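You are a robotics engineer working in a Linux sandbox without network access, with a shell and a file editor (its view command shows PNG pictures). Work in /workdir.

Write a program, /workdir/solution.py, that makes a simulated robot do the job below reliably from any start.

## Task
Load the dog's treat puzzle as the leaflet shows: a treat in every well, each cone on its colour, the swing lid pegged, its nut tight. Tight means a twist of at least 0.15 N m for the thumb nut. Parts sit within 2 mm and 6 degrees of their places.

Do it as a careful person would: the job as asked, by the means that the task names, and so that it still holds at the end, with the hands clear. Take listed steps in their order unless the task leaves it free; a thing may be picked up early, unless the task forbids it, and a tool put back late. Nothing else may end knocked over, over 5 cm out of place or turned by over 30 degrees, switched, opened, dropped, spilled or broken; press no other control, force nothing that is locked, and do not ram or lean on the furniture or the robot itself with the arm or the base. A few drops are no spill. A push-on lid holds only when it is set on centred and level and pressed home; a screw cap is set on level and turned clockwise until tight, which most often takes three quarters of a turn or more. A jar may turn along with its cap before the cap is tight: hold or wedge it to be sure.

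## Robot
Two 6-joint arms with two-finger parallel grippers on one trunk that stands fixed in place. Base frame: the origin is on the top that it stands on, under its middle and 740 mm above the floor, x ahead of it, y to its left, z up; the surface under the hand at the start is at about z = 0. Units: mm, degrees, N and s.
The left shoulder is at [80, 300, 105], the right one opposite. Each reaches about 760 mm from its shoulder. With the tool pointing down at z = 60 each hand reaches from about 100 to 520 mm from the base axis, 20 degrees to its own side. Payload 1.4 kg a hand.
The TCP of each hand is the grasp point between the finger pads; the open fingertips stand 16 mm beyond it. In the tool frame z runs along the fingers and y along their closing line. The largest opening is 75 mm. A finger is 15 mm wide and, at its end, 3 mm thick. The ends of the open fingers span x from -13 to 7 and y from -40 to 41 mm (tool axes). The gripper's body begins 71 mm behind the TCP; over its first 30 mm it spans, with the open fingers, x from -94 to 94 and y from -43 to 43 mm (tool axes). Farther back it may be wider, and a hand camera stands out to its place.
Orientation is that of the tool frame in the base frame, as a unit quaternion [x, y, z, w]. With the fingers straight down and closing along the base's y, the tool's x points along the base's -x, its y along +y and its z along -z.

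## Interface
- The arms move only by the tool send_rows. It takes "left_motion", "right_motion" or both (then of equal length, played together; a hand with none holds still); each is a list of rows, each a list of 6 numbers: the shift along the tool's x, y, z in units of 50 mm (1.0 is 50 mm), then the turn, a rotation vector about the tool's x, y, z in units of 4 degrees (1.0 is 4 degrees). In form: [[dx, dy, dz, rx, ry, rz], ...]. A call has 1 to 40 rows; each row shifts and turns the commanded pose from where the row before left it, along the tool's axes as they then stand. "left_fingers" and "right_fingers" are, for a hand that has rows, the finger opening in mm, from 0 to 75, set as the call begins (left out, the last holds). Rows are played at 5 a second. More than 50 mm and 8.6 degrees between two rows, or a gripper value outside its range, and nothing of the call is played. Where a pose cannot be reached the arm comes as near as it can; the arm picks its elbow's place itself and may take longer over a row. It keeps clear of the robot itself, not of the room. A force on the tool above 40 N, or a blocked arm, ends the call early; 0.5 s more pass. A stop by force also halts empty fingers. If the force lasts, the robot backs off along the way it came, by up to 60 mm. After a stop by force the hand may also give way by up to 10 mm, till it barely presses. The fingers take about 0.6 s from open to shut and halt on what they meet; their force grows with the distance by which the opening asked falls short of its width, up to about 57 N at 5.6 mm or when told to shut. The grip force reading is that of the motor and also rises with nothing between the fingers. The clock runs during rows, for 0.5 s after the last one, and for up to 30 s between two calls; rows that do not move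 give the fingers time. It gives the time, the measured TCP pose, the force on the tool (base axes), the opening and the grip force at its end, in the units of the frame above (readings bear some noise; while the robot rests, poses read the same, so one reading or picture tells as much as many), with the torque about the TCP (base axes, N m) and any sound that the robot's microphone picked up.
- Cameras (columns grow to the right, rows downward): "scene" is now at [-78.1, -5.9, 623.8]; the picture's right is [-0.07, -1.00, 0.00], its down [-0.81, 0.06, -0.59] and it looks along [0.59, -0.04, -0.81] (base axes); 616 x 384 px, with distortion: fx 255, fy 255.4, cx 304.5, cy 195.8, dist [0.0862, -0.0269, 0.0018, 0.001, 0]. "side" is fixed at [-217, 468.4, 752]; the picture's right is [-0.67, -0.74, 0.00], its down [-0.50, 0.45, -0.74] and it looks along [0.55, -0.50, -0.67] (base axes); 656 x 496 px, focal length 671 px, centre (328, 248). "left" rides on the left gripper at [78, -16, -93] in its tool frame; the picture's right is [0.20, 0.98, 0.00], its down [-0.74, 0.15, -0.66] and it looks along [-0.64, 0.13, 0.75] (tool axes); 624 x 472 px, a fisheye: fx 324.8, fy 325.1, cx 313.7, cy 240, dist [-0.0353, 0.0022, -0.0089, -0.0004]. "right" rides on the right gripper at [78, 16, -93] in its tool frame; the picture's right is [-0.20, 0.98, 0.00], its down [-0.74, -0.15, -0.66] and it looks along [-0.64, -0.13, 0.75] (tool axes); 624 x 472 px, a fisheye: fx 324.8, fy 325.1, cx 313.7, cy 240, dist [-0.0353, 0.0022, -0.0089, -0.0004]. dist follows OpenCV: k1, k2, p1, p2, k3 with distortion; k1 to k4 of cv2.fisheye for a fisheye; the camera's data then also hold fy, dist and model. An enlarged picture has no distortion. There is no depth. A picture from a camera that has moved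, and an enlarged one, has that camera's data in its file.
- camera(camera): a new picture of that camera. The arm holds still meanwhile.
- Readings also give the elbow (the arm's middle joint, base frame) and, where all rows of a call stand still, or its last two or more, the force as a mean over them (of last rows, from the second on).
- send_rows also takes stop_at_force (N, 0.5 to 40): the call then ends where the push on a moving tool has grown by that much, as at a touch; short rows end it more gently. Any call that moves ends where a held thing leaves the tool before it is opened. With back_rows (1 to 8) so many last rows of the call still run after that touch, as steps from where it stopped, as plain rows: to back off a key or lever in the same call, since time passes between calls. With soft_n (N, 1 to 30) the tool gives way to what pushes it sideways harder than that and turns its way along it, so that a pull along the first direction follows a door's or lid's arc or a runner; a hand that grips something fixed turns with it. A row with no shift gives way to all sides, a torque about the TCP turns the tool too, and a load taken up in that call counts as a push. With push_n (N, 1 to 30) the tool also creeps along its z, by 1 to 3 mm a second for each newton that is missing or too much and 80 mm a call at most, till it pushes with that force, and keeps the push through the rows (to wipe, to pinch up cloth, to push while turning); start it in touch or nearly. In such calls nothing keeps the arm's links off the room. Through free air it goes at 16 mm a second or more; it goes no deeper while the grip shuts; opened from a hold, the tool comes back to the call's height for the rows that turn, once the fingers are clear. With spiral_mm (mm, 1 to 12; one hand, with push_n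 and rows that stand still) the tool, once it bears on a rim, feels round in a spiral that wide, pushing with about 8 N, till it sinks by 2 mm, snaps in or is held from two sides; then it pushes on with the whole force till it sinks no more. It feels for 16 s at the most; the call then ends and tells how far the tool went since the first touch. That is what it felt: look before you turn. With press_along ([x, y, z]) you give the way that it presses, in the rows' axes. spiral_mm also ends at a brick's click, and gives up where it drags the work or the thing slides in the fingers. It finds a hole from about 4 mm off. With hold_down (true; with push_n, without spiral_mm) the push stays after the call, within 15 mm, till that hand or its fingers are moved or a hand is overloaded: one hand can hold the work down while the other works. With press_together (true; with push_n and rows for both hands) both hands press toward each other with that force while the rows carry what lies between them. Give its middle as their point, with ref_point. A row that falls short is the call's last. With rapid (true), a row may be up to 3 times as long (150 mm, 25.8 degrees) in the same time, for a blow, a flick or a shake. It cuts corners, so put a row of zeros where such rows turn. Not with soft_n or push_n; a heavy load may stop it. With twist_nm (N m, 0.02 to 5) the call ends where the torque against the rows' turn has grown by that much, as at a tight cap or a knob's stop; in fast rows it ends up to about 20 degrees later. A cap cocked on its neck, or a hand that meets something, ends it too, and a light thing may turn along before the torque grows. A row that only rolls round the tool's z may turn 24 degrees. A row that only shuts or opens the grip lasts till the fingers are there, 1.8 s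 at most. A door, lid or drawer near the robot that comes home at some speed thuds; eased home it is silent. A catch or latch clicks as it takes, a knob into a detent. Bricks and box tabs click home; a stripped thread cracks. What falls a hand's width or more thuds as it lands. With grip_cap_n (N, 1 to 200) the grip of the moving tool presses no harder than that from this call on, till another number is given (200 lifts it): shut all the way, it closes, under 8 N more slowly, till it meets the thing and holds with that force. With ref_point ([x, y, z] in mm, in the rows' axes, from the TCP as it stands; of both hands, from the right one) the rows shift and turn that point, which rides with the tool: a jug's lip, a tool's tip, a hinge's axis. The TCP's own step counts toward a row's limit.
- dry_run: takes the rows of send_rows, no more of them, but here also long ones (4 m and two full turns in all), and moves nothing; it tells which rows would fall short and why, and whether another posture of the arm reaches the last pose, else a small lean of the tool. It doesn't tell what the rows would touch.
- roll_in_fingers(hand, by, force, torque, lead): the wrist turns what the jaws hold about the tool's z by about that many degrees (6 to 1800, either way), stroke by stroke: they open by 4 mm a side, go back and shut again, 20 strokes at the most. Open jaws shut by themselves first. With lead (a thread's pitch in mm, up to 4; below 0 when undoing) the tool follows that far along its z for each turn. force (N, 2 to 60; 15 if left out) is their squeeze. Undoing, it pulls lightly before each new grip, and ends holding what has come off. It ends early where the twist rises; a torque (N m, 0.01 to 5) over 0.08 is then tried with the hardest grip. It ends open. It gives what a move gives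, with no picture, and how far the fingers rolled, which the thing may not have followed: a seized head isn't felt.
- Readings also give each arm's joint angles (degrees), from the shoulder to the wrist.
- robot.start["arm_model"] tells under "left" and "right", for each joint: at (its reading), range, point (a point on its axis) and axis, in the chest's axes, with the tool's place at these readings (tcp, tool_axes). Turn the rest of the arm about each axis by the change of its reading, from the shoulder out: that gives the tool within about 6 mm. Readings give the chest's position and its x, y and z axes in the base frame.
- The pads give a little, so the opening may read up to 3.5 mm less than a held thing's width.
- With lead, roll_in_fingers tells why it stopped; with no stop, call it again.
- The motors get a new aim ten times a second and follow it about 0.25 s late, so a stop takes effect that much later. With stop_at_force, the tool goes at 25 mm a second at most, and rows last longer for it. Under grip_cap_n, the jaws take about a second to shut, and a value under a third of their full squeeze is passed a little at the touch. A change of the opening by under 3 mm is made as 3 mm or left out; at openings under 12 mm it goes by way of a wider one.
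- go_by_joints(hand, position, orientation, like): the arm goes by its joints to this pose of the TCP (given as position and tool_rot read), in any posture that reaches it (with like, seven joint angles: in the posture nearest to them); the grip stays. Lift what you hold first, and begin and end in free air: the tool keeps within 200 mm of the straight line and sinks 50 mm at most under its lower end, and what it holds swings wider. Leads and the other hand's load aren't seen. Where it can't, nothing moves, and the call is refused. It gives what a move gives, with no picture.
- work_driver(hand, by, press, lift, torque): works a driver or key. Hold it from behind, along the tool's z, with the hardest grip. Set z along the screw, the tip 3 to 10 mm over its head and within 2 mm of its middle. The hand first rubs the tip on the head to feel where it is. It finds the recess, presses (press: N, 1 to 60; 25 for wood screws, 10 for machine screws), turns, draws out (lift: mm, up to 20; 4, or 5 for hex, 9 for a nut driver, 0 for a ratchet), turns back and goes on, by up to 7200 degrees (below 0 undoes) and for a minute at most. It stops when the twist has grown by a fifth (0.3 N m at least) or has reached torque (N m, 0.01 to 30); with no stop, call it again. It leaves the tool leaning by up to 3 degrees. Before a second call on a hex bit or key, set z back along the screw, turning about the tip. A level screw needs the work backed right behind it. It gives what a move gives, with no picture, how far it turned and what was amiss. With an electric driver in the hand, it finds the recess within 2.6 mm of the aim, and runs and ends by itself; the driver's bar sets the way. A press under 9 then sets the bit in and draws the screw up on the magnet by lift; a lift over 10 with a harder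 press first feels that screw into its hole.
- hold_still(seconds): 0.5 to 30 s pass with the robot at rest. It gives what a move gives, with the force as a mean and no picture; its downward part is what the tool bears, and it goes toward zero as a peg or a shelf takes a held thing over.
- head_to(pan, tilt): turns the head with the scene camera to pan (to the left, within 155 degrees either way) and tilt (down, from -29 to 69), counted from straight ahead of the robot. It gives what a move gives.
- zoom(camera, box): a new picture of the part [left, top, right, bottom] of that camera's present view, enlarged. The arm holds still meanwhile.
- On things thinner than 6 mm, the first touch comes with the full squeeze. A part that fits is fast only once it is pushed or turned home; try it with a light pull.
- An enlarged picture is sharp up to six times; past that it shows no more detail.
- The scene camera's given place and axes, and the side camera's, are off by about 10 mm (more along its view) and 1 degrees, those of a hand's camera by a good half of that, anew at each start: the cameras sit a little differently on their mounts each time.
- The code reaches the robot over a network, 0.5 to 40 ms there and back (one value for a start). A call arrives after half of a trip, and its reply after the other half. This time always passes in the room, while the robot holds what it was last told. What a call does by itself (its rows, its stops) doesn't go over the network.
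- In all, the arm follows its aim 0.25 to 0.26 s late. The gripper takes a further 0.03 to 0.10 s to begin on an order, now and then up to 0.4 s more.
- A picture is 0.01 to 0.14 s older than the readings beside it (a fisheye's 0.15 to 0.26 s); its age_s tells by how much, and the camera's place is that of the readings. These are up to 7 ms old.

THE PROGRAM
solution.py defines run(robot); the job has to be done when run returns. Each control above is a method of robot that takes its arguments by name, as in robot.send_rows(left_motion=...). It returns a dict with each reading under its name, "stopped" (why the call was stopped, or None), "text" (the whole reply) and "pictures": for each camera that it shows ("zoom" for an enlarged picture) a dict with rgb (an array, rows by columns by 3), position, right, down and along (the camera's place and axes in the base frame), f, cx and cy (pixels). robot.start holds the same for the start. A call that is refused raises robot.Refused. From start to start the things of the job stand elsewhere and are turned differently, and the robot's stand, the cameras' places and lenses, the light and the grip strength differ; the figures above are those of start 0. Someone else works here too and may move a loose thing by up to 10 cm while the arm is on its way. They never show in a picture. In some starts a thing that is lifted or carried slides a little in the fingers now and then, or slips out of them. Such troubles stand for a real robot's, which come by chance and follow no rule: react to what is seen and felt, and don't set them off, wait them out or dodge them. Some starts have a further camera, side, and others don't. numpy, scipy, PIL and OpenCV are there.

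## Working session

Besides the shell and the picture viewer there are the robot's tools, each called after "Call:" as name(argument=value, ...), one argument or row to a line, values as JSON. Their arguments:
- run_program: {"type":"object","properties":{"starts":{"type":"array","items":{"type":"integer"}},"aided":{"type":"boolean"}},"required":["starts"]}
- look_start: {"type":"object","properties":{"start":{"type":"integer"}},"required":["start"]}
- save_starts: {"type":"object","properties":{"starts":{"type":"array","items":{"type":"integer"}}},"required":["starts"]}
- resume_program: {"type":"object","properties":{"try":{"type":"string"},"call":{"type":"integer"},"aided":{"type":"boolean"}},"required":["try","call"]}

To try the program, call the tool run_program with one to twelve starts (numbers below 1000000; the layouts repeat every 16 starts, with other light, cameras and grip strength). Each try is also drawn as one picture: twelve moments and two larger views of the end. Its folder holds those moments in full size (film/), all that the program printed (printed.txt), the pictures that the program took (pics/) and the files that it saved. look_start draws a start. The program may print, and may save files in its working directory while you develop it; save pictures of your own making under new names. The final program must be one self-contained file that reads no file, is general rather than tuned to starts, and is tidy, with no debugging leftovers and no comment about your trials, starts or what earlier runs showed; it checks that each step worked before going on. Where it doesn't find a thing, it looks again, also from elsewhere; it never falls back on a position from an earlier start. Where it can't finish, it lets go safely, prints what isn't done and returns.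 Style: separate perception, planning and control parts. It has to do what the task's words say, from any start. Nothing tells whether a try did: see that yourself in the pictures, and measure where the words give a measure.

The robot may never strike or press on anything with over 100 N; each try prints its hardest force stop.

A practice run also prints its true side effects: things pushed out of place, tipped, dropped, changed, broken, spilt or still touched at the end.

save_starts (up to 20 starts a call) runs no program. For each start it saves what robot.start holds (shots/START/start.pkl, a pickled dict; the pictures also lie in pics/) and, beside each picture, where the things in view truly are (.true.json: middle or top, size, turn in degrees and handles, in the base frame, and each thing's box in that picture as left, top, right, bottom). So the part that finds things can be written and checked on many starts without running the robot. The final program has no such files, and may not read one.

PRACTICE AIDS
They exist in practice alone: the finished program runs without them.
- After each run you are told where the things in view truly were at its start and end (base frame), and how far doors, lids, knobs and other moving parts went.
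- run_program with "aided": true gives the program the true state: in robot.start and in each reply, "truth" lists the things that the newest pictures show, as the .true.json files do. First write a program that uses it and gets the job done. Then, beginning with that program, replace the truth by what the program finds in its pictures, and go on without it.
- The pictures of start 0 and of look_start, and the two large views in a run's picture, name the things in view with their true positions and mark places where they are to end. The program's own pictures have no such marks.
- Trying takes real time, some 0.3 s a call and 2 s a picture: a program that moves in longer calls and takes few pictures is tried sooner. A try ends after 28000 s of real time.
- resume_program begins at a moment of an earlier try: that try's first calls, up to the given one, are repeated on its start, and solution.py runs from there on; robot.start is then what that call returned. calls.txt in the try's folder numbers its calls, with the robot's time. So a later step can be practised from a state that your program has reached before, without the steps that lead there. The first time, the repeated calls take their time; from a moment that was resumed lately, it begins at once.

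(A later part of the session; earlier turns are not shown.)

```bash
cd /workdir && cat prog/e_control.py
```

```text
# ======================================================================================================================
# Control
# ======================================================================================================================

DITHER = np.outer((-1) ** np.arange(12) * np.linspace(1, 0, 12, endpoint=False), [0.7, 0.6, -0.8, 1.0, 1.5, 1.5])
FRICTION_LAG = np.array([0.2, 0.3, 0.15, 0.3, 0.35, 0.3])
MOST_TRIM = 1.5         # by which a joint can sag under its command; beyond that, the command is not what it is taken for
HELD_UP = 3.5           # by which the tool trails its aim when it has met something
BEARING_DOWN = 10.0     # by which the aim lies under the tool to make the soft arm press
PARK_BEARING = 75.0


class Setback(Exception):
    """A step did not go as expected; the table has to be looked at again."""


def box_around(pixels, size, spare):
    low, high = pixels.min(0) - spare, pixels.max(0) + spare
    middle, half = np.clip((low + high) / 2, 0, size), np.maximum((high - low) / 2, 55)
    return [int(edge) for edge in np.r_[np.maximum(middle - half, 0), np.minimum(middle + half, size)]]


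class Arm:
    """Moves one arm to true poses. Its joints sag and stick, so every aim is checked against the readings."""

    def __init__(self, robot, side, table):
        self.robot, self.side, self.table = robot, side, table
        self.model = Kinematics(robot.start, side)
        self._note(robot.start)
        self.lens = View(robot.start["pictures"][side])
        self.mount = inv(self.reading) @ self.lens.pose
        self.command, self.trim = self.joints, np.zeros(6)
        self.held, self.hold = None, None       # the kind in the fingers, and its pose in the tool's frame
        self.parked = None

    def _note(self, reply):
        rotation = Rotation.from_quat(reply[self.side + "_tool_rot"]).as_rotvec(degrees=True)
        self.reading = shift(reply[self.side + "_position"]) @ turn(rotation)
        self.joints = self.model.inverse(self.reading)
        self.width = reply[self.side + "_gripper_width"]

    @property
    def pose(self):
        return self.model.pose(self.joints)

    @property
    def points(self):
        load = [] if self.held is None else [apply(self.hold, self.held.points[::4])]
        return np.vstack([hand_points(self.width), *load])

    # --------------------------------------------------------------------------------------------------------- moving

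    def _rows(self, path):
        poses = self.model.forward(np.vstack([self.command, path]))
        steps = inv(poses[:-1]) @ poses[1:]
        return np.c_[steps[:, :3, 3] / 50, rotation_of(steps) / 4]

    def _send(self, rows, opening=None, **options):
        if opening is not None:
            options[self.side + "_fingers"] = float(np.clip(opening, 0, 75))
        reply = self.robot.send_rows(**{self.side + "_motion": rows.tolist()}, **options)
        self.parked = None
        self._note(reply)
        return reply

    def play(self, path, **options):
        """Commands the joint angles, one to a row. True if that ended at a torque given among the options."""
        for start in range(0, len(path), 40):
            part = path[start:start + 40]
            reply = self._send(self._rows(part), **options)
            self.command = part[-1]
            if reply["stopped"] or "out of reach" in reply["text"]:
                self.command, self.trim = self.joints, np.zeros(6)
                if "torque" in str(reply["stopped"]):
                    return True
                raise Setback(f"the {self.side} arm was stopped: {reply['stopped'] or 'out of reach'}")
        return False

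    def follow(self, joints, step=28.0, swing=6.0, **options):
        """Passes through the joint angles in rows of at most step mm and swing degrees, and comes to rest."""
        way = np.vstack([self.command, joints + self.trim])
        rows = self._rows(way[1:])
        lengths = [norm(rows[:, :3]) * 50 / step, norm(rows[:, 3:]) * 4 / swing, abs(np.diff(way, axis=0)).max(1) / 7]
        run = np.r_[0, np.cumsum(np.max(lengths, 0) + 1e-6)]
        at = np.linspace(0, run[-1], int(run[-1]) + 2)[1:]
        return self.play(np.array([np.interp(np.r_[at, at[-1]], run, column) for column in way.T]).T, **options)

    def line(self, pose, step=12.0):
        """Goes straight to the pose, leading each joint by as much as its friction holds it back."""
        first = self.model.pose(self.command - self.trim)
        joints = self.model.joints(between(first, pose, 2 + int(norm(gap(pose, first)[:3]) / 10)))
        self.follow(joints + FRICTION_LAG * np.clip((joints - self.joints) / 0.6, -1, 1), step)

    def settle(self, pose, within):
        """Comes to rest at the pose. A fading dither shakes the joints out of their friction."""
        aim, trim = self.model.joints(pose), self.trim
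        if norm(gap(pose, self.pose)) > 6:
            self.line(pose)
        for gain in (0.9, 0.6, 0.5, 0.4):
            self.play(aim + self.trim + np.vstack([DITHER, np.zeros((2, 6))]))
            if self.trim is not trim and self.pose[2, 3] > pose[2, 3] + 1.5 * HELD_UP:
                self.command, self.trim = self.joints + trim, trim
                raise Setback(f"the {self.side} hand has met something")
            wanted = self.trim + gain * (aim - self.joints)
            self.trim = np.clip(wanted, -MOST_TRIM, MOST_TRIM)
            self.command = self.command - (wanted - self.trim)
            if norm(gap(pose, self.pose)[:3] * [1, 1, 0.5]) < within:
                break

    def lower(self, pose, stage=9.0, free_to=0.0):
        """Goes straight down to the pose in stages, and gives up where it is held up. Returns the height left.

        It steers against drift as long as it is in free air, which ends at free_to above the pose."""
        height, steer = self.pose[2, 3] - pose[2, 3], np.zeros(3)
        for z in np.linspace(height, 0, 2 + int(abs(height) / stage))[1:]:
            self.line(shift(steer + z * UP) @ pose, step=5.0)
            miss = gap(shift(z * UP) @ pose, self.pose)[:3]
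            if miss[2] < -HELD_UP:
                break
            if z >= free_to:
                steer = np.clip(steer + miss * [0.8, 0.8, 0], -1.5, 1.5)
        return self.pose[2, 3] - pose[2, 3]

    def rise(self, straight=0.0):
        """Goes up by so much without turning, and on to travelling height."""
        if straight:
            self.line(eased(self.model, shift(straight * UP) @ self.pose[None])[0], step=7.0)
        top = eased(self.model, self.pose[None], self.points)[0]
        if top[2, 3] > self.pose[2, 3] + 3:
            self.follow(self._slope(self.pose, top))

    def _slope(self, first, last):
        return self.model.joints(eased(self.model, between(first, last, 6)))

    def _route(self, pose):
        ends = eased(self.model, np.array([self.pose, pose]), self.points)
        return plan_crossing(self.model, *ends, self.points, self.table.walls())

    def cross(self, pose, **options):
        """Goes at travelling height to the pose, or to above it."""
        self.rise()
        self.follow(self._route(pose), **options)
        if abs(self.command - self.trim - self.joints).max() > MOST_TRIM:
            self.command = self.joints + self.trim

    def hover(self, pose, within):
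        """Crosses to the pose, comes down to it and settles there."""
        self.cross(pose)
        self.follow(self._slope(self.pose, pose), step=16.0)
        self.settle(eased(self.model, pose[None])[0], within)

    def choose(self, tools, cost, purpose):
        """The index of the most promising tool pose to which the robot's own body leaves a way."""
        for index in by_promise(tools, cost):
            route = self._route(tools[index])
            way = np.vstack([route[::-1 - len(route) // 30][::-1], self._slope(self.model.pose(route[-1]), tools[index])])
            if "fall short" not in self.robot.dry_run(**{self.side + "_motion": self._rows(way + self.trim).tolist()})["text"]:
                return index
        raise Setback(f"the {self.side} arm has no way to {purpose}")

    def park(self, bearing=PARK_BEARING):
        if self.parked != bearing:
            self.cross(self.model.polar(bearing * np.sign(self.model.base[1]), 240, 195.0, tilt=10.0))
            self.parked = bearing

    # -------------------------------------------------------------------------------------------------------- fingers

    def set_fingers(self, opening, rows=3, **options):
        self.play(np.tile(self.command, (rows, 1)), opening=opening, **options)

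    def grip(self, kind, hold):
        self.set_fingers(0, rows=6, grip_cap_n=kind.squeeze)
        self.held, self.hold = kind, hold
        if not self.holding():
            self.let_go(JAW_PLAY)
            raise Setback(f"the fingers did not close on the {kind.name}")

    def holding(self):
        return self.held is not None and -6 < self.width - self.held.width < 4.5

    def let_go(self, play):
        kind, self.held = self.held, None
        self.set_fingers(max(self.width, kind.width) + 2 * play, grip_cap_n=200)

    def feel_in(self, radius):
        """Presses down and searches in a spiral for the way in."""
        self._send(np.zeros((3, 6)), push_n=6, spiral_mm=radius, press_along=(-UP @ self.pose[:3, :3]).tolist())
        self.command = self.joints + self.trim

    def _nearest(self, poses):
        return norm(rotation_of(inv(self.pose) @ poses)).argmin()

    def twist(self, stroke, torque, swing):
        """Turns on through a stroke, bearing down so that the work does not turn along. True if the torque is reached."""
        pressing = shift(0, 0, -BEARING_DOWN) @ stroke[self._nearest(stroke):]
        self.line(pressing[0], step=4.0)
        if self.follow(self.model.joints(pressing), swing=swing, twist_nm=torque):
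            return True
        self.line(stroke[-1], step=4.0)
        return False

    def turn_back(self, stroke):
        self.follow(self.model.joints(stroke[self._nearest(stroke)::-1]), swing=7.0)
        self.settle(stroke[0], within=1.2)

    # --------------------------------------------------------------------------------------------------------- camera

    def raw_look(self):
        return View(self.robot.camera(camera=self.side)["pictures"][self.side])

    def look(self, points=None):
        """A picture with its true pose; enlarged, if points are given that it is to show."""
        if points is None:
            view = self.raw_look()
        else:
            pixels = self.lens.pixels(apply(self.lens.pose @ inv(self.pose @ self.mount @ self.model.camera_slip), points))
            view = View(self.robot.zoom(camera=self.side, box=box_around(pixels, self.lens.size, 25))["pictures"]["zoom"])
        creep = view.eye - (self.reading @ self.mount)[:3, 3]
        self.reading = shift(creep) @ self.reading
        self.joints = self.model.inverse(self.reading)
        view.pose = self.model.camera(self.joints, view.pose)
        return view

    def hidden(self, view, load=True):
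        """The mask of what the fingers, and what they hold, cover in a picture."""
        solids = [apply(self.pose, finger(side, self.width)[k:k + 18]) for side in (-1, 1) for k in (0, 12, 24)]
        if load and self.held is not None:
            solids += [apply(self.pose @ self.hold, solid) for solid in self.held.solids]
        return view.cover(solids, grow=round(0.8 * view.scale(self.pose[:3, 3])))


class Body:
    """The two arms, of which one works at a time, and the head."""

    def __init__(self, robot, table):
        self.robot = robot
        self.arms = {side: Arm(robot, side, table) for side in ("left", "right")}
        self.models = {side: arm.model for side, arm in self.arms.items()}
        self.head_lens, self.head_error = None, np.eye(4)

    def use(self, side):
        """That arm, with the other one out of its way."""
        for other, arm in self.arms.items():
            if other != side and arm.parked != PARK_BEARING:
                arm.park()
        return self.arms[side]

    def nearest_arm(self, point):
        return self.use(min(self.models, key=lambda side: norm(self.models[side].base - point)))

    def park(self, bearing=PARK_BEARING):
        for arm in sorted(self.arms.values(), key=lambda arm: arm.parked is not None):
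            arm.park(bearing)

    def face_table(self):
        self.robot.head_to(pan=0, tilt=62)

    def look(self, points=None):
        """A picture of the head's camera; enlarged, if points are given that it is to show."""
        if points is None:
            view = self.head_lens = View(self.robot.camera(camera="scene")["pictures"]["scene"])
        else:
            box = box_around(self.head_lens.pixels(points), self.head_lens.size, 0)
            view = View(self.robot.zoom(camera="scene", box=box)["pictures"]["zoom"])
        view.pose = self.head_error @ view.pose
        return view
```

```bash
cd /workdir && cat prog/f_lookout.py
```

```text
# ======================================================================================================================
# Looking: where perception and control together keep the map of the table up to date
# ======================================================================================================================

TABLE_BOX = (-60, 760, -640, 660)
BOARD_BOX = (40, 600, -400, 450)
TILES = [[[x, y, 0] for x in xs for y in ys] for xs in ((-30, 300), (220, 560)) for ys in ((-620, -130), (-240, 260), (150, 640))]


class Lookout:
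    def __init__(self, body, table):
        self.body, self.table = body, table

    def get_bearings(self, first_view):
        """Brings both arms and the head's camera into one frame, by way of the board."""
        body, table = self.body, self.table
        table.feet = [model.base for model in body.models.values()]
        table.board = search_board(first_view, BOARD_BOX)
        table.leaflet, table.trays = search_furniture(first_view, TABLE_BOX, table.board)
        body.face_table()
        seen = self.board_from_head()
        for _ in range(4):
            boards = [self.calibrate(body.use(side)) for side in body.arms]
            before, seen = seen, self.board_from_head()
            if norm(gap(seen, before)[[0, 1, 5]]) < 6:
                break
        else:
            raise Setback("the board does not stay still")
        table.board = between(*boards, 2)[0]
        for model, board in zip(body.models.values(), boards):
            model.stand = table.board @ inv(board) @ model.stand
        body.head_error = table.board @ inv(seen)
        table.leaflet, table.trays = search_furniture(body.look(), TABLE_BOX, table.board)

    def calibrate(self, arm):
        """Finds the errors of an arm and its camera from its latest looks at the board, once these agree."""
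        table, sightings, views, poses = self.table, [], [], []
        for _ in range(4 * SIGHTINGS):
            poses = poses or list(plan_sightings(arm.model, arm.lens, arm.mount, table))
            pose = eased(arm.model, poses.pop()[None], arm.points)[0]
            arm.cross(pose, opening=75)
            arm.settle(pose, within=10)
            view = arm.raw_look()
            views.append(view)
            seen = locate_board(view, table.board, UNKNOWN)
            if seen is None:
                continue
            if norm(gap(seen, table.board)[:2]) > 45:
                poses, sightings = [], []
            table.board = levelled(seen)
            sightings.append((arm.model.inverse(view.pose @ inv(arm.mount)), view.pose, inv(view.pose) @ seen))
            if len(sightings) >= SIGHTINGS:
                tip_rays = view.rays(find_fingertips(views, arm.mount)) @ view.pose[:3, :3]
                board, misfit = arm.model.calibrate(sightings[-SIGHTINGS:], tip_rays)
                if misfit < 2:
                    return board
        raise Setback(f"the {arm.side} camera could not be calibrated on the board")

    # ------------------------------------------------------------------------------------------------ the whole table

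    def board_from_head(self):
        self.body.park()
        for _ in range(3):
            rough = search_board(self.body.look(), BOARD_BOX)
            view = self.body.look(apply(rough, [[x, y, 0] for x in (-150, 150) for y in (-105, 105)]))
            seen = locate_board(view, rough, UNKNOWN, cargo=self.table.cargo())
            if seen is not None:
                return seen
        raise Setback("the board is not in sight")

    def survey(self):
        """Maps the loose things anew."""
        self.table.board, self.table.loose = levelled(self.board_from_head()), []
        self.look_over_table()

    def search(self):
        """Looks for what the survey has missed: with the arms elsewhere, and with the hands' cameras."""
        self.body.park(15.0)
        self.look_over_table()
        for side in self.body.arms:
            arm = self.body.use(side)
            for bearing in range(-60, 121, 45):
                arm.cross(arm.model.polar(bearing * np.sign(arm.model.base[1]), 230, 170.0, tilt=-12.0), opening=75)
                self.take_stock(arm.look())

    def look_over_table(self):
        self.take_stock(self.body.look(), [LID])
        for tile in TILES:
            self.take_stock(self.body.look(tile))

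    def take_stock(self, view, kinds=PARTS):
        for kind in kinds:
            for readings in find_parts(view, kind, self.table.level):
                agreement, pose = readings[0]
                self.table.note(Thing(kind, pose, 12 * max(0.0, 0.75 - agreement)))

    # ---------------------------------------------------------------------------------------------- from close at hand

    def see_board(self, arm):
        """A picture of the hand's camera and the board's pose in it."""
        view = arm.look()
        board = locate_board(view, self.table.board, ON_LEVEL, arm.hidden(view), self.table.cargo())
        if board is None:
            raise Setback("the board is not where it was")
        self.table.board = levelled(board)
        return view, board

    def find_thing(self, arm, thing):
        """Makes out how a thing lies that the map has only roughly."""
        view, kind = arm.look(), thing.kind
        guesses = [(0.6, thing.pose)]
        for readings in find_parts(view, kind, self.table.level):
            if norm((Thing(kind, readings[0][1]).middle - thing.middle)[:2]) < 22:
                guesses += [reading for lean in kind.rests
                            for reading in [r for r in readings if abs(lean_of(r[1]) - lean) < 1][:2]]
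        guesses = [pose for _, pose in sorted(guesses, key=lambda reading: -reading[0])]
        self._update(thing, locate_resting(view, kind, guesses, arm.hidden(view)), 25)

    def see_thing(self, arm, thing):
        """Measures the pose of a thing that lies just under the hand."""
        view = arm.look(None if thing.kind is LID else thing.points)
        self._update(thing, locate_resting(view, thing.kind, [thing.pose], arm.hidden(view)), 8)

    @staticmethod
    def _update(thing, pose, within):
        if pose is None or norm((Thing(thing.kind, pose).middle - thing.middle)[:2]) > within:
            raise Setback(f"the {thing.kind.name} is not where it was seen")
        thing.pose = aligned(thing.kind, pose, thing.pose)

    def see_load(self, arm):
        """Measures how the part lies in the fingers."""
        kind = arm.held
        if not arm.holding():
            raise Setback(f"the {kind.name} has slipped out of the fingers")
        view = arm.look(None if kind is LID else apply(arm.pose @ arm.hold, kind.points))
        expected = arm.pose @ arm.hold
        pose = locate_held(view, kind, expected, arm.pose @ shift(0, 0, FINGERTIP - BITE), arm.hidden(view, load=False))
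        if pose is None:
            raise Setback(f"the {kind.name} cannot be made out in the fingers")
        arm.hold = inv(arm.pose) @ aligned(kind, pose, expected)

    def see_place(self, arm, place):
        """The pose of a place at the level of the board, and how far its mouth is off that."""
        view, board = self.see_board(arm)
        return place.pose(board, 0), lid_offset(view, place, board, arm.hidden(view)) if place.kind is PEG else np.zeros(3)

    def inspect(self, arm, place):
        """Whether the place, which the hand is above, holds its part as it should."""
        view, board = self.see_board(arm)
        kind, home = place.kind, place.pose(board)
        if kind is not LID:
            view = arm.look(apply(home, np.vstack([kind.body.points, kind.body.points + 12 * UP])))
        pose = locate_placed(view, place, board, arm.hidden(view))
        return pose is not None and place.holds(aligned(kind, pose, home), board)
```

```bash
cd /workdir && cat prog/g_job.py
```

```text
# ======================================================================================================================
# The job
# ======================================================================================================================

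HOVER = 4.5         # of a part over its place while the camera centres it
OVERSHOOT = 1.5     # by which the aim lies under a part's seat
SNUG, TIGHT = 0.25, 0.6     # N m at which the nut has met the spacer, and to which it is then drawn up
SETBACKS = 8        # in a row, after which a step is given up


class Job:
    def __init__(self, robot):
        self.robot, self.troubles = robot, (Setback, robot.Refused)
        self.steps = leaflet_steps()
        self.table = Table(sum(self.steps, []))
        self.body = Body(robot, self.table)
        self.lookout = Lookout(self.body, self.table)

    # --------------------------------------------------------------------------------------------------------- taking

    def choose_grasp(self, arm, move):
        """The tool's pose in the frame of the thing."""
        thing, options = move.thing, grasps(move.thing.kind)
        cost = rate_taking(arm.model, thing.kind, thing.pose, self.table.blocks(thing)) + move.onward[:, None]
        return options[arm.choose(thing.pose @ options, cost, f"take the {thing.kind.name}")]

    def take(self, arm, move):
        """Takes the thing; False if it turns out to lie otherwise than the move was planned for."""
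        thing, kind, lean = move.thing, move.thing.kind, lean_of(move.thing.pose)
        self.table.letdowns.append(thing)
        arm.cross(thing.pose @ self.choose_grasp(arm, move), opening=kind.width + 2 * JAW_PLAY)
        self.lookout.find_thing(arm, thing)
        if abs(lean_of(thing.pose) - lean) > 30:
            return False
        grasp = self.choose_grasp(arm, move)
        tips = apply(thing.pose @ grasp, [0, 0, FINGERTIP])
        arm.hover(shift(0, 0, thing.points[:, 2].max() - tips[2] + 10) @ thing.pose @ grasp, within=2)
        self.lookout.see_thing(arm, thing)
        if arm.lower(thing.pose @ grasp, stage=12) > HELD_UP:
            raise Setback(f"the fingers met something beside the {kind.name}")
        hold = inv(arm.pose) @ thing.pose
        hold[1, 3] = -hold[1, 2] * kind.waist
        arm.grip(kind, hold)
        self.table.remove(thing)
        arm.rise(straight=40 if self.table.level(thing.middle) == BOARD_TOP else 22)
        return True

    # -------------------------------------------------------------------------------------------------------- placing

    def choose_heading(self, arm, place):
        turns = headings(place.kind)
        cost = rate_placing(arm.model, self.table, place, turns @ inv(arm.hold))
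        tools = place.pose(self.table.board, place.release) @ turns @ inv(arm.hold)
        return turns[arm.choose(tools, cost, f"bring the {place.kind.name} to its place")]

    def bring(self, arm, place):
        """Carries the load to just over the mouth of its place.

        Returns the tool's pose with the load at the level of the board, and how far the mouth is off that."""
        for _ in range(3):
            heading, board, hold = self.choose_heading(arm, place), self.table.board, arm.hold
            arm.cross(place.pose(board, place.entry) @ heading @ inv(hold))
            self.lookout.see_load(arm)
            target, aside = self.lookout.see_place(arm, place)
            if norm(gap(self.table.board, board)) < 10 and norm(gap(arm.hold, hold)) < 6:
                break
        for attempt in range(7):
            aim = shift(aside + (place.entry + HOVER) * UP) @ target @ heading @ inv(arm.hold)
            miss = gap(aim @ arm.hold, arm.pose @ arm.hold)[:3]
            if attempt and norm(miss * [1, 1, 0.2]) < place.leeway + 0.1 * (attempt - 1):
                break
            if attempt == 0 or norm(miss) > 8:
                arm.hover(aim, within=1.2)
            else:
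                arm.settle(aim, within=0.8)
            self.lookout.see_load(arm)
            target = place.pose(self.lookout.see_board(arm)[1], 0)
        return target @ heading @ inv(arm.hold), aside

    def insert(self, arm, place, tool, aside):
        """Lowers the load into its place, feeling for the way where it is held up."""
        depth = place.entry - place.release
        if norm(aside) > 1.2:
            if arm.lower(shift(aside + (place.entry - 7) * UP) @ tool, free_to=7) > HELD_UP:
                raise Setback("the peg missed the hole in the lid")
            arm.line(shift((place.entry - 7) * UP) @ tool, step=2.0)
        home = shift(0, 0, place.release - OVERSHOOT) @ tool
        left = arm.lower(home, free_to=depth + OVERSHOOT) - OVERSHOOT
        for limit in (0.6 * HELD_UP, HELD_UP):
            if left > limit:
                arm.feel_in(3)
                home = shift(*gap(arm.pose, home)[:2], 0) @ home
                left = arm.lower(home, free_to=np.inf) - OVERSHOOT
        if left > HELD_UP:
            raise Setback(f"the {place.kind.name} does not go into its place")

    def start_thread(self, arm, place):
        nut = place.pose(self.table.board)
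        nut[:3, 3] = (arm.pose @ arm.hold)[:3, 3]
        stroke = plan_stroke(arm.model, self.table, place, inv(nut) @ arm.pose)
        if len(stroke):
            arm.twist(nut @ stroke, SNUG, swing=4.0)

    def put(self, arm, place):
        kind = place.kind
        for tries_left in (2, 1, 0):
            try:
                tool, aside = self.bring(arm, place)
                if kind is not TREAT:
                    self.insert(arm, place, tool, aside)
                break
            except Setback:
                if not tries_left or not arm.holding():
                    raise
                self.withdraw(arm)
        try:
            if place.thread:
                self.start_thread(arm, place)
        finally:
            arm.let_go(NUT_PLAY if place.thread else 3.0)
        self.withdraw(arm)
        place.filled = self.lookout.inspect(arm, place)
        if not place.filled:
            raise Setback(f"the {kind.name} does not sit in its place")

    def tighten(self, place):
        """Screws the nut down stroke by stroke till it meets the spacer, and draws it up."""
        home = replace(place, seat=place.seat - place.thread, thread=0.0)
        side, stroke = plan_tightening(self.body.models, self.table, home)
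        if len(stroke) < 5:
            raise Setback("no arm can turn the thumb nut")
        arm, above = self.body.use(side), shift(0, 0, place.thread + NUT.height + 4)
        arm.cross(above @ home.pose(self.table.board) @ stroke[0], opening=NUT.width + 2 * NUT_PLAY)
        for _ in range(2):
            arm.hover(above @ home.pose(self.lookout.see_board(arm)[1]) @ stroke[0], within=1.5)
        if arm.lower(home.pose(self.table.board) @ stroke[0], stage=12) > HELD_UP:
            raise Setback("the fingers met something beside the thumb nut")
        for _ in range(0, int(360 * (place.thread / THREAD_PITCH + 2)), STROKE_STEP * (len(stroke) - 1)):
            nut = home.pose(self.lookout.see_board(arm)[1])
            arm.turn_back(nut @ stroke)
            arm.grip(NUT, inv(arm.pose) @ nut)
            try:
                tight = arm.twist(nut @ stroke, SNUG, swing=6.0) and arm.twist(nut @ stroke, TIGHT, swing=1.5)
            finally:
                arm.let_go(NUT_PLAY)
            if tight:
                break
        self.withdraw(arm)
        if not tight or not self.lookout.inspect(arm, home):
            raise Setback("the thumb nut is not tight")
        place.seat, place.thread = home.seat, home.thread

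    @staticmethod
    def withdraw(arm):
        """Goes straight up till the hand and its load are free of whatever they may be in or around."""
        arm.rise(straight=np.clip(TRAVEL_HEIGHT - 5 - apply(arm.pose, arm.points)[:, 2].min(), 0, 45))

    def set_down(self, arm, spots):
        """Sets the load down on the first of the spots that suits the arm."""
        kind = arm.held
        with suppress(Setback):
            self.lookout.see_load(arm)
        tools, cost = rate_setting_down(arm.model, self.table, kind, arm.hold, spots)
        tool = tools[arm.choose(tools, cost, f"set the {kind.name} down")]
        arm.hover(shift(0, 0, 14) @ tool, within=2)
        arm.lower(shift(0, 0, -OVERSHOOT) @ tool)
        self.table.loose.append(Thing(kind, arm.pose @ arm.hold))
        arm.let_go(3.0)
        self.withdraw(arm)

    # ------------------------------------------------------------------------------------------------------ the whole

    def advance(self, places):
        """Makes one move toward filling one of the places."""
        move = plan_move(self.body.models, self.table, places)
        if move is None or self.table.distrust(move.thing) > 1.5:
            self.lookout.search()
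            move = plan_move(self.body.models, self.table, places)
        if move is None:
            raise Setback(f"no {places[0].kind.name} is in sight and in reach")
        arm = self.body.use(move.side)
        if not self.take(arm, move):
            return
        if move.spot is None:
            self.put(arm, move.place)
        else:
            self.set_down(arm, [move.spot])

    def free_hands(self):
        for arm in self.body.arms.values():
            if arm.parked is None:
                arm.held = arm.held if arm.holding() else None
                self.withdraw(arm)
            if arm.held is not None:
                self.set_down(arm, free_spots(self.table, arm.held))

    def recover(self, places):
        """Empties the hands and looks at everything again. What is seen at one of the places may have fallen in."""
        self.free_hands()
        self.lookout.survey()
        for place in places:
            thing = self.table.thing_at(place)
            if thing is not None:
                arm = self.body.nearest_arm(thing.middle)
                arm.cross(plan_look(arm.model, thing.middle), opening=75)
                place.filled = self.lookout.inspect(arm, place)
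                thing.pose = place.pose(self.table.board)
                if place.filled:
                    self.table.loose.remove(thing)

    def do_step(self, step):
        setbacks, troubled = 0, False
        while places := [place for place in step if not place.done]:
            try:
                if troubled:
                    self.recover(places)
                elif places[0].filled:
                    self.tighten(places[0])
                else:
                    self.advance(places)
                troubled = False
            except self.troubles:
                setbacks, troubled = setbacks + 1, True
                if setbacks >= SETBACKS + len(step) - len(places):
                    raise

    def prepare(self):
        for tries_left in (2, 1, 0):
            try:
                self.lookout.get_bearings(View(self.robot.start["pictures"]["scene"]))
                return self.lookout.survey()
            except self.troubles:
                if not tries_left:
                    raise

    def work(self):
        for step in self.steps:
            self.do_step(step)

    def leave(self):
        """Sets down what a hand still holds, if need be straight below it, and takes the hands out of the way."""
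        for arm in self.body.arms.values():
            if arm.held is not None:
                with suppress(*self.troubles):
                    self.free_hands()
            with suppress(*self.troubles):
                if arm.held is not None:
                    arm.lower(shift(0, 0, -apply(arm.pose, arm.points)[:, 2].min()) @ arm.pose)
                    arm.let_go(3.0)
                    self.withdraw(arm)
        with suppress(*self.troubles):
            self.body.park()

    def report(self):
        undone = [f"{place.kind.name} {'not tight' if place.filled else 'not in its place'}"
                  for place in self.table.places if not place.done]
        print("Not done: " + ", ".join(undone) + "." if undone else "The puzzle is loaded.")


def run(robot):
    job = Job(robot)
    try:
        job.prepare()
        job.work()
    except job.troubles as trouble:
        print(f"Giving up: {trouble}.")
    finally:
        job.leave()
        job.report()
```

```bash
cd /workdir && cat devtail.py dev.py ed.py tmp/tr.sh tmp/s2.py tmp/ins.py; cat exp/e16.py; ls runs | tail -30; ls exp tmp | head -150
```

```text
# ---- development tracing (not part of the final program)
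import zlib as _zl, pickle as _pk, time as _tm, traceback as _tb
np.set_printoptions(precision=1, suppress=True, linewidth=200)
_LOG = open('trace.txt', 'w'); _S = dict(n=0, t=0, calls=0, fits=[], job=None)
def _log(*a): print('[%d %.0fs]' % (_S['calls'], _S['t']), *a, file=_LOG, flush=True)
class _Spy:
    def __init__(s, r): s._r = r; s.start = r.start; s.Refused = r.Refused
    def __getattr__(s, k):
        def call(**kw):
            r = getattr(s._r, k)(**kw); _S['calls'] += 1; _S['t'] = r.get('time_s', _S['t'])
            if k == 'send_rows': _S['reply'] = r
            if 'sound' in r['text'] or 'heard' in r['text']: _log('SOUND', [l for l in r['text'].split('\n') if 'sound' in l or 'heard' in l])
            if r.get('truth'): _S['truth'] = r['truth']
            if r.get('stopped') or k in ('roll_in_fingers',) or 'spiral_mm' in kw or (k == 'dry_run' and 'short' in r['text']):
                _log(k, '|', ' '.join(l for l in r['text'].split('\n') if not l.startswith(('left_', 'right_', 'chest', 'head', 'time')))[:500])
            return r
        return call
_vi = View.__init__
def _vinit(s, p): _vi(s, p); s.call = _S['calls']
View.__init__ = _vinit
def _wrap(owner, name, show):
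    f = getattr(owner, name) if owner else globals()[name]
    def g(*a, **k):
        out = f(*a, **k)
        m = show(out, *a, **k)
        if m is not None: _log(name, m)
        return out
    setattr(owner, name, g) if owner else globals().__setitem__(name, g)
def _fit(out, view, kind, guess, spread, reach, hidden=None, pivot=None):
    _S['last'] = _S.get('last', [])[-30:] + [out]; _S['nfit'] = _S.get('nfit', 0) + 1
    _S['fits'].append(dict(call=view.call, cam=view.pose, kind=kind.name, nsolids=len(kind.solids), guess=guess, pose=out.pose, share=out.share, edges=out.edges, spread=spread, reach=reach, pivot=pivot,
                           hidden=None if hidden is None else _zl.compress(np.packbits(hidden).tobytes())))
def _q(pose):
    n = _S.pop('nfit', 1); f = [x for x in _S['last'] if x.pose is pose] or [max(_S['last'][-n:], key=lambda x: x.merit)]
    return '%sq=%.2f/%d/%d' % ('NONE ' if pose is None else '', f[0].share, f[0].edges, n)
def _g(k, o, g): return '' if o is None else gap(aligned(k, o, g), g)
_wrap(None, 'fit', _fit)
_wrap(None, 'locate_board', lambda o, v, g, *a, **k: '%s %s' % (_q(o), '' if o is None else gap(o, g)))
_wrap(None, 'locate_resting', lambda o, v, k, g, *a: '%s %s %s at %s lean %s' % (k.name, _q(o), _g(k, o, g[0]), o is not None and o[:3, 3], o is not None and round(lean_of(o))))
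_wrap(None, 'locate_held', lambda o, v, k, g, p, *a: '%s %s %s' % (k.name, _q(o), '' if o is None else _g(k, inv(p) @ o, inv(p) @ g)))
_wrap(None, 'locate_placed', lambda o, v, p, b, *a: '%s %s %s' % (p.kind.name, _q(o), '' if o is None else _g(p.kind, inv(b) @ o, p.pose(np.eye(4)))))
_wrap(None, 'lid_offset', lambda o, *a: '%s %s' % (o, _q(1)))
_wrap(None, 'plan_move', lambda m, *a: m and '==== %s %s from %s to %s cost %.1f' % (m.side, m.thing.kind.name, m.thing.pose[:3, 3], m.place.xy if m.spot is None else m.spot[:3, 3], m.cost))
_wrap(Kinematics, 'calibrate', lambda o, s, *a: 'misfit %.2f board %s %.1f dq %s slip %s stand %s' % (o[1], o[0][:3, 3], yaw_of(o[0]), s.offsets, gap(s.camera_slip, np.eye(4)), gap(s.stand, np.eye(4))))
_wrap(Arm, 'settle', lambda o, s, p, within=0: '%s trim %s' % (gap(p, s.pose), s.trim) if within < 5 else None)
_wrap(Arm, 'lower', lambda o, s, p, **k: 'left %.1f %s' % (o, gap(p, s.pose)[:2]))
_wrap(Arm, 'grip', lambda o, s, k, h: 'width %.1f hold %s tilt %.0f q %s' % (s.width, h[:3, 3], 180 - lean_of(s.pose), s.joints.round()))
def _stock(o, s, *a): return ' '.join('%s(%.0f,%.0f|%.1f%s)' % (t.kind.name, *t.middle[:2], t.doubt, '' if lean_of(t.pose) < 5 else '|L%d' % lean_of(t.pose)) for t in s.table.loose)
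_wrap(Lookout, 'survey', _stock); _wrap(Lookout, 'search', _stock)
_wrap(Lookout, 'inspect', lambda o, *a: str(o))
_wrap(Lookout, 'get_bearings', lambda o, s, *a: 'board %s %.1f trays %s leaflet %s err %s' % (s.table.board[:2, 3], yaw_of(s.table.board), [t[:2, 3].tolist() for t in s.table.trays], s.table.leaflet[:2, 3], gap(s.body.head_error, np.eye(4))))
_si = Setback.__init__
def _sinit(s, *a): _si(s, *a); _log('SETBACK', *a)
Setback.__init__ = _sinit
_ji = Job.__init__
def _jinit(s, r): _ji(s, r); _S['job'] = s
Job.__init__ = _jinit
import io as _io, base64 as _b64, zlib as _zl
_KINDS = {k.name: k for k in PARTS + (BOARD,)}
class _Out(_pk.Pickler):
    def persistent_id(s, o):
        if isinstance(o, Kind): return ('kind', o.name)
        if isinstance(o, _Spy): return ('robot', 0)
        if _S['job'] is not None and o is _S['job'].troubles: return ('big', (1,))
        if isinstance(o, np.ndarray) and o.size > 100000: return ('big', o.shape)
        if isinstance(o, type) and globals().get(o.__name__) is o and o.__module__ == Job.__module__: return ('class', o.__name__)
def _save(job):
    b = _io.BytesIO(); _Out(b).dump((job, _S['calls'])); open('ck_%d.pkl' % _S['calls'], 'wb').write(b.getvalue())
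def _restore(robot, data):
    class In(_pk.Unpickler):
        def persistent_load(s, p): return _KINDS[p[1]] if p[0] == 'kind' else robot if p[0] == 'robot' else globals()[p[1]] if p[0] == 'class' else np.zeros(p[1], np.float32)
    job, _S['calls'] = In(_io.BytesIO(data)).load(); _S['job'] = job
    return job
_adv = Job.advance
def _advance(s, *a, **k): _save(s); return _adv(s, *a, **k)
Job.advance = _advance
_tig = Job.tighten
def _tighten(s, *a): _save(s); return _tig(s, *a)
Job.tighten = _tighten
_wrap(None, 'plan_tightening', lambda o, *a: '==== %s %d deg tilt %.0f' % (o[0], 5 * (len(o[1]) - 1), 180 - lean_of(o[1][0])))
_wrap(Arm, 'twist', lambda o, s, st, torque, swing: '%s %.2f at %d/%d %s F %s M %s' % (o, torque, s._nearest(st), len(st) - 1, gap(st[s._nearest(st)], s.pose), _S['reply'][s.side + '_ft_force'], _S['reply'][s.side + '_moment']))
_RESUME = None
_run = run
def _resumed(robot, job): job.troubles = (Setback, robot.Refused); job.work(); job.leave(); job.report()
def run(robot):
    robot = _Spy(robot)
    try: _resumed(robot, _restore(robot, _zl.decompress(_b64.b64decode(_RESUME)))) if _RESUME else _run(robot)
    except Exception: _log(_tb.format_exc()); print(_tb.format_exc()[-400:])
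    finally: _pk.dump(_S['fits'], open('fits.pkl', 'wb'))
import zlib, glob, json, pickle, sys, time
from PIL import Image
for _f in sorted(glob.glob('/workdir/prog/[a-z]_*.py')): exec(compile(open(_f).read(), _f, 'exec'))
np.set_printoptions(precision=2, suppress=True, linewidth=170)
def load(path):
    d = json.load(open(path + '.json')); d['rgb'] = np.array(Image.open(path + '.png').convert('RGB')); return View(d)
def dots(im, px, c, r=0):
    for p in np.reshape(px, (-1, 2)):
        if np.abs(p).max() < 5000: cv2.circle(im, tuple(np.round(p).astype(int).tolist()), r, c, -1)
def rect(T, size, n=40):
    t = np.linspace(-1, 1, n); o = np.ones(n)
    return apply(T, np.c_[np.r_[t, t, o, -o] * size[0] / 2, np.r_[o, -o, t, t] * size[1] / 2, np.zeros(4 * n)])
def sheet(ims, cols, name='tmp/m.png'):
    h = max(i.shape[0] for i in ims); w = max(i.shape[1] for i in ims); rows = -(-len(ims) // cols)
    out = np.zeros((rows * h, cols * w, 3), np.uint8)
    for k, i in enumerate(ims): out[k // cols * h:k // cols * h + i.shape[0], k % cols * w:k % cols * w + i.shape[1]] = i
    Image.fromarray(out).save(name)
NAMES = {'round dog treat': 'treat', 'locking peg': 'peg', 'spacer ring': 'spacer', 'red hiding cone': 'red cone', 'green hiding cone': 'green cone', 'yellow hiding cone': 'yellow cone'}
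KIND = {k.name: k for k in PARTS + (BOARD,)}
def fitview(run, f):
    v = load(picfile(run, f['call'])); v.pose = f['cam']; return v
def picfile(run, call):
    C = [int(l.split()[0]) for l in open(run + '/calls.txt') if l.split()[-1] in ('camera', 'zoom')]
    P = sorted((p[:-4] for p in glob.glob(run + '/pics/*.png') if '/000_' not in p), key=lambda p: int(p.split('/')[-1].split('_')[0]))
    return P[C[-len(P):].index(call)]
def fithidden(v, f): return None if f['hidden'] is None else np.unpackbits(np.frombuffer(zlib.decompress(f['hidden']),np.uint8))[:v.size.prod()].reshape(v.size[::-1]) > 0
def overlay(run, f, size=400, pose=None, crop=True):
    v = fitview(run, f); k = KIND[f['kind']]; k = replace(k, solids=k.solids[:f.get('nsolids', 9)]); pose = f['pose'] if pose is None else pose; hid = fithidden(v, f)
    pts = [circle(*c[:4])[0] for c in k.circles] + ([outline(v, pose, k.solids)[0]] if k.solids else [])
    px = v.pixels(apply(pose, np.vstack(pts))); im = np.clip(255 * (v.image / 255) ** .8, 0, 255).astype(np.uint8)
    c = np.clip((px.min(0) + px.max(0)) / 2, 0, v.size); h = min(max(np.ptp(px, axis=0).max() * .85, 30), 312) if crop else 312
    if not crop: c = v.size / 2
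    s = size / (2 * h); M = np.float32([[s, 0, size / 2 - s * c[0]], [0, s, size / 2 - s * c[1]]])
    im = cv2.warpAffine(im, M, (size, size), flags=cv2.INTER_CUBIC)
    if hid is not None:
        m = cv2.warpAffine(np.uint8(hid), M, (size, size)); im[(m > 0) & (cv2.erode(m, np.ones((3, 3))) == 0)] = (90, 90, 0)
    found, n = match_edges(v, k, pose, 3, hid)
    dots(im, (px - c) * s + size / 2, (255, 255, 255)); dots(im, (found[:, 3:5] - c) * s + size / 2, (0, 255, 0), 1)
    cv2.putText(im, '%d %s %.2f' % (f['call'], f['kind'], f['share']), (4, 14), 0, .45, (255, 255, 0), 1); return im
def fits(run): return pickle.load(open(run + '/fits.pkl', 'rb'))
def show(run, calls, cols=4, size=380, kind=None, crop=True):
    F = fits(run); ims = []
    for c in calls:
        c_f = [f for f in F if f['call'] == c and (kind is None or f['kind'] == kind)]
        c_f = [f for f in c_f if f['kind'] == c_f[-1]['kind']]
        ims.append(overlay(run, max(c_f, key=lambda f: f['share'] * f['edges']), size, crop=crop))
    sheet(ims, cols)
import io
def ck(run, n):
    class R: Refused = RuntimeError
    class In(pickle.Unpickler):
        def persistent_load(s, p): return KIND[p[1]] if p[0] == 'kind' else R() if p[0] == 'robot' else globals()[p[1]] if p[0] == 'class' else np.zeros(p[1], np.float32)
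    return In(open('runs/%s/ck_%d.pkl' % (run, n), 'rb')).load()[0]
def cks(run): return sorted(int(p.split('_')[-1][:-4]) for p in glob.glob('runs/%s/ck_*.pkl' % run))
import glob
def rep(a, b, n=1):
    hits = [p for p in glob.glob('/workdir/prog/*.py') + ['/workdir/devtail.py'] if a in open(p).read()]
    assert len(hits) == 1, (len(hits), a)
    s = open(hits[0]).read(); assert n == 0 or s.count(a) == n, (s.count(a), a)
    open(hits[0], 'w').write(s.replace(a, b))
def cut(a, z, b):
    """replace from a up to (not including) z"""
    hits = [p for p in glob.glob('/workdir/prog/*.py') if a in open(p).read()]
    assert len(hits) == 1, (len(hits), a)
    s = open(hits[0]).read(); assert s.count(a) == 1, a
    i = s.index(a); j = s.index(z, i + len(a)) if z else len(s)
    open(hits[0], 'w').write(s[:i] + b + s[j:])
#!/bin/sh
# tr.sh run from to [width]
awk -v a=$2 -v b=$3 '{n=substr($1,2)+0; if (n>=a && n<=b) print}' runs/$1/trace.txt | cut -c1-${4:-170}
exec(open('dev.py').read())
ims=[]
for a in sys.argv[1:]:
    run,c,kind,*n=a.split(':'); run='runs/'+run; G=[f for f in fits(run) if f['call']==int(c) and f['kind']==kind.replace('_',' ')]
    f=G[int(n[0])] if n else max(G,key=lambda f:f['share']*f['edges']**.5)
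    ims.append(overlay(run,f,620,crop=kind not in('board','swing_lid')))
sheet(ims,3)
import sys,glob,re
for run in sorted(glob.glob('runs/%s_start*'%sys.argv[1])):
    kind=None; out={}; held=False
    for l in open(run+'/trace.txt'):
        m=re.search(r'==== (\w+) (.*) from',l)
        if m: kind=m.group(2); held=False
        if 'grip width' in l: held=True
        if 'plan_tightening' in l: kind='tighten'; out.setdefault('thumb nut',[]).append('T'+l.split('====')[1].strip())
        if not held or kind in('treat',None): continue
        o=out.setdefault(kind.split()[-1] if 'cone' in kind else 'thumb nut' if kind=='tighten' else kind,[])
        if 'lower left' in l and kind!='tighten': o.append(l.split('lower left ')[1].split()[0])
        if 'first touch' in l: o.append('S'+re.search(r'touch: (\[.*?\])',l).group(1).replace(' ',''))
        if 'twist True' in l or 'twist False' in l and kind!='tighten': o.append(' '.join(l.split('] ')[1].split()[1:5]))
        if 'inspect' in l: o.append('|')
    print(run[-7:], *['%s: %s'%(k,' '.join(v)[:int(sys.argv[2])]) for k,v in out.items() if k in sys.argv[3].replace('_',' ')],sep='  ')

def _run(robot):
    job = Job(robot); job.table.leaflet = shift(900, 0, 0)
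    for side, arm in job.body.arms.items():
        def probe(tag):
            v = arm.raw_look(); _log(side, tag, 'tool', (inv(arm.reading) @ v.pose)[:3, 3].round(2).tolist(), 'base', (v.eye - (arm.reading @ shift(77.5, -16 * np.sign(arm.model.base[1]), -93.3))[:3, 3]).round(2).tolist())
        probe('first')
        s = np.sign(arm.model.base[1])
        for b, r, h in [(0, 300, 0), (0, 300, 0), (0, 300, 60), (0, 300, -60), (-30, 390, 0), (40, 230, 0), (0, 300, 0)]:
            p = arm.model.polar(b * s, r, 130.0, h)
            arm.cross(p); probe('crossed'); arm.settle(p, 5); probe('settled %d %d %d' % (b, r, h))
        _r = robot.hold_still(seconds=5); arm._note(_r); probe('held')
        arm.park()
014_start0
015_start0
015_start10
015_start5
016_start5
017_start5
018_start5
019_start5
020_start5
021_start5
022_start5
023_start5
024_start5
025_start5
026_start5
027_start5
028_start16
028_start17
028_start18
028_start19
028_start20
028_start21
028_start22
028_start23
028_start24
028_start25
028_start26
028_start28
029_start19
030_start19
exp:
e1.py
e10.py
e11.py
e12.py
e13.py
e14.py
e15.py
e16.py
e2.py
e3.py
e4.py
e5.py
e6.py
e7.py
e8.py
e9.py

tmp:
cal.pkl
cols.py
fit1.pkl
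fit1.py
fit2.py
fit3.py
fit4.py
fit5.py
fit6.py
fit7.py
ins.py
m.png
m2.png
o1.txt
o2.txt
p1.py
p2.py
p3.py
p4.py
p5.py
reach.py
rect.py
rect2.py
s.py
s1.py
s2.py
s3.py
s4.py
s5.py
s6.py
s7.py
s8.py
s9.py
t1.py
t10.py
t11.py
t2.py
t20.py
t21.py
t22.py
t23.py
t24.py
t25.py
t26.py
t27.py
t28.py
t29.py
t3.py
t4.py
t5.py
t6.py
t7.py
t8.py
t9.py
tr.sh
trace.txt
```

```bash
cd /workdir && grep -v -e locate -e settle\  runs/030_start19/trace.txt | cut -c1-170 | head -40; cat tmp/t29.py | head -30; cat start0/pics/000_left.json
```

```text
[1 0s] left first tool [77.99, -17.32, -93.27] base [-0.5, -1.32, -0.03]
[3 3s] left crossed tool [77.59, -17.02, -93.71] base [-0.1, -1.01, 0.42]
[5 6s] left settled 0 300 0 tool [77.6, -17.67, -93.33] base [-0.1, -1.67, 0.04]
[7 7s] left crossed tool [77.6, -17.67, -93.33] base [-0.1, -1.67, 0.04]
[9 11s] left settled 0 300 0 tool [77.81, -17.29, -92.92] base [-0.31, -1.29, -0.38]
[11 14s] left crossed tool [78.63, -16.16, -93.16] base [-0.43, -1.06, -0.14]
[13 17s] left settled 0 300 60 tool [78.59, -16.53, -93.6] base [-0.09, -1.21, 0.29]
[15 22s] left crossed tool [76.57, -16.82, -93.45] base [-0.24, -1.22, 0.15]
[17 25s] left settled 0 300 -60 tool [76.61, -16.67, -93.75] base [-0.14, -1.1, 0.45]
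[19 28s] left crossed tool [77.17, -17.3, -93.2] base [-0.36, -1.3, -0.05]
[22 33s] SETBACK the left arm was stopped: out of reach
[22 33s] Traceback (most recent call last):
  File "solution.py", line 1909, in run
    try: _resumed(robot, _restore(robot, _zl.decompress(_b64.b64decode(_RESUME)))) if _RESUME else _run(robot)
                                                                                                   ~~~~^^^^^^^
  File "solution.py", line 1922, in _run
    arm.cross(p); probe('crossed'); arm.settle(p, 5); probe('settled %d %d %d' % (b, r, h))
                                    ~~~~~~~~~~^^^^^^
  File "solution.py", line 1846, in g
    out = f(*a, **k)
  File "solution.py", line 1227, in settle
    self.play(aim + self.trim + np.vstack([DITHER, np.zeros((2, 6))]))
    ~~~~~~~~~^^^^^^^^^^^^^^^^^^^^^^^^^^^^^^^^^^^^^^^^^^^^^^^^^^^^^^^^^
  File "solution.py", line 1203, in play
    raise Setback(f"the {self.side} arm was stopped: {reply['stopped'] or 'out of reach'}")
<run_path>.Setback: the left arm was stopped: out of reach

exec(open('dev.py').read())
v=load(picfile('runs/028_start17',929)); s=v.size[0]/620
c=np.array([907-620,127])*s
for d in [(-12,0),(-8,-8),(0,-11),(8,-8),(12,0),(-10,8),(-4,12)]:
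    p=(c+np.array(d)*s).astype(int); rgb=cv2.GaussianBlur(v.image,(0,0),1)[p[1],p[0]]; print(rgb.round(), end=' ')
print()
import re
TR={16:(373,-61,75),17:(381,82,-78),18:(366,-10,101),19:(370,92,-90),20:(295,-14,70),21:(281,-54,-175),22:(338,-79,173),23:(297,-55,7),24:(239,-91,-162),25:(264,-82,-14),26:(354,47,-172),28:(357,187,68)}
bases=np.array([[60,300,0],[60,-300,0.]])
for n,t in TR.items():
    B=[]
    for l in open('runs/028_start%d/trace.txt'%n):
        if 'calibrate misfit' in l:
            a=[float(x) for x in re.findall(r'-?\d+\.?\d*',l.split('board')[1].split('dq')[0])]; B.append(shift(*a[:3])@about('z',a[3]))
    B=B[-2:]; f=np.array([apply(inv(b),x) for b,x in zip(B,bases)]); d=f[0]-f[1]
    new=shift(bases.mean(0)+UP*32)@about('z',90-np.degrees(np.arctan2(d[1],d[0])))@shift(-f.mean(0)*[1,1,0]); old=between(*B,2)[0]
    print(n,'old',old[:2,3]-t[:2],round(wrap(yaw_of(old)-t[2]),1),'new',new[:2,3]-t[:2],round(wrap(yaw_of(new)-t[2]),1),'span',norm(d).round(1))
{"position": [322.3, 280.9, 200.0], "right": [-0.2017, 0.9795, -0.0027], "down": [0.7524, 0.1568, 0.6398], "along": [0.627, 0.127, -0.7686], "f": 324.8, "cx": 313.7, "cy": 240.0, "fy": 325.1, "dist": [-0.0353, 0.0022, -0.0089, -0.0004], "model": "fisheye", "age_s": 0.247}
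```

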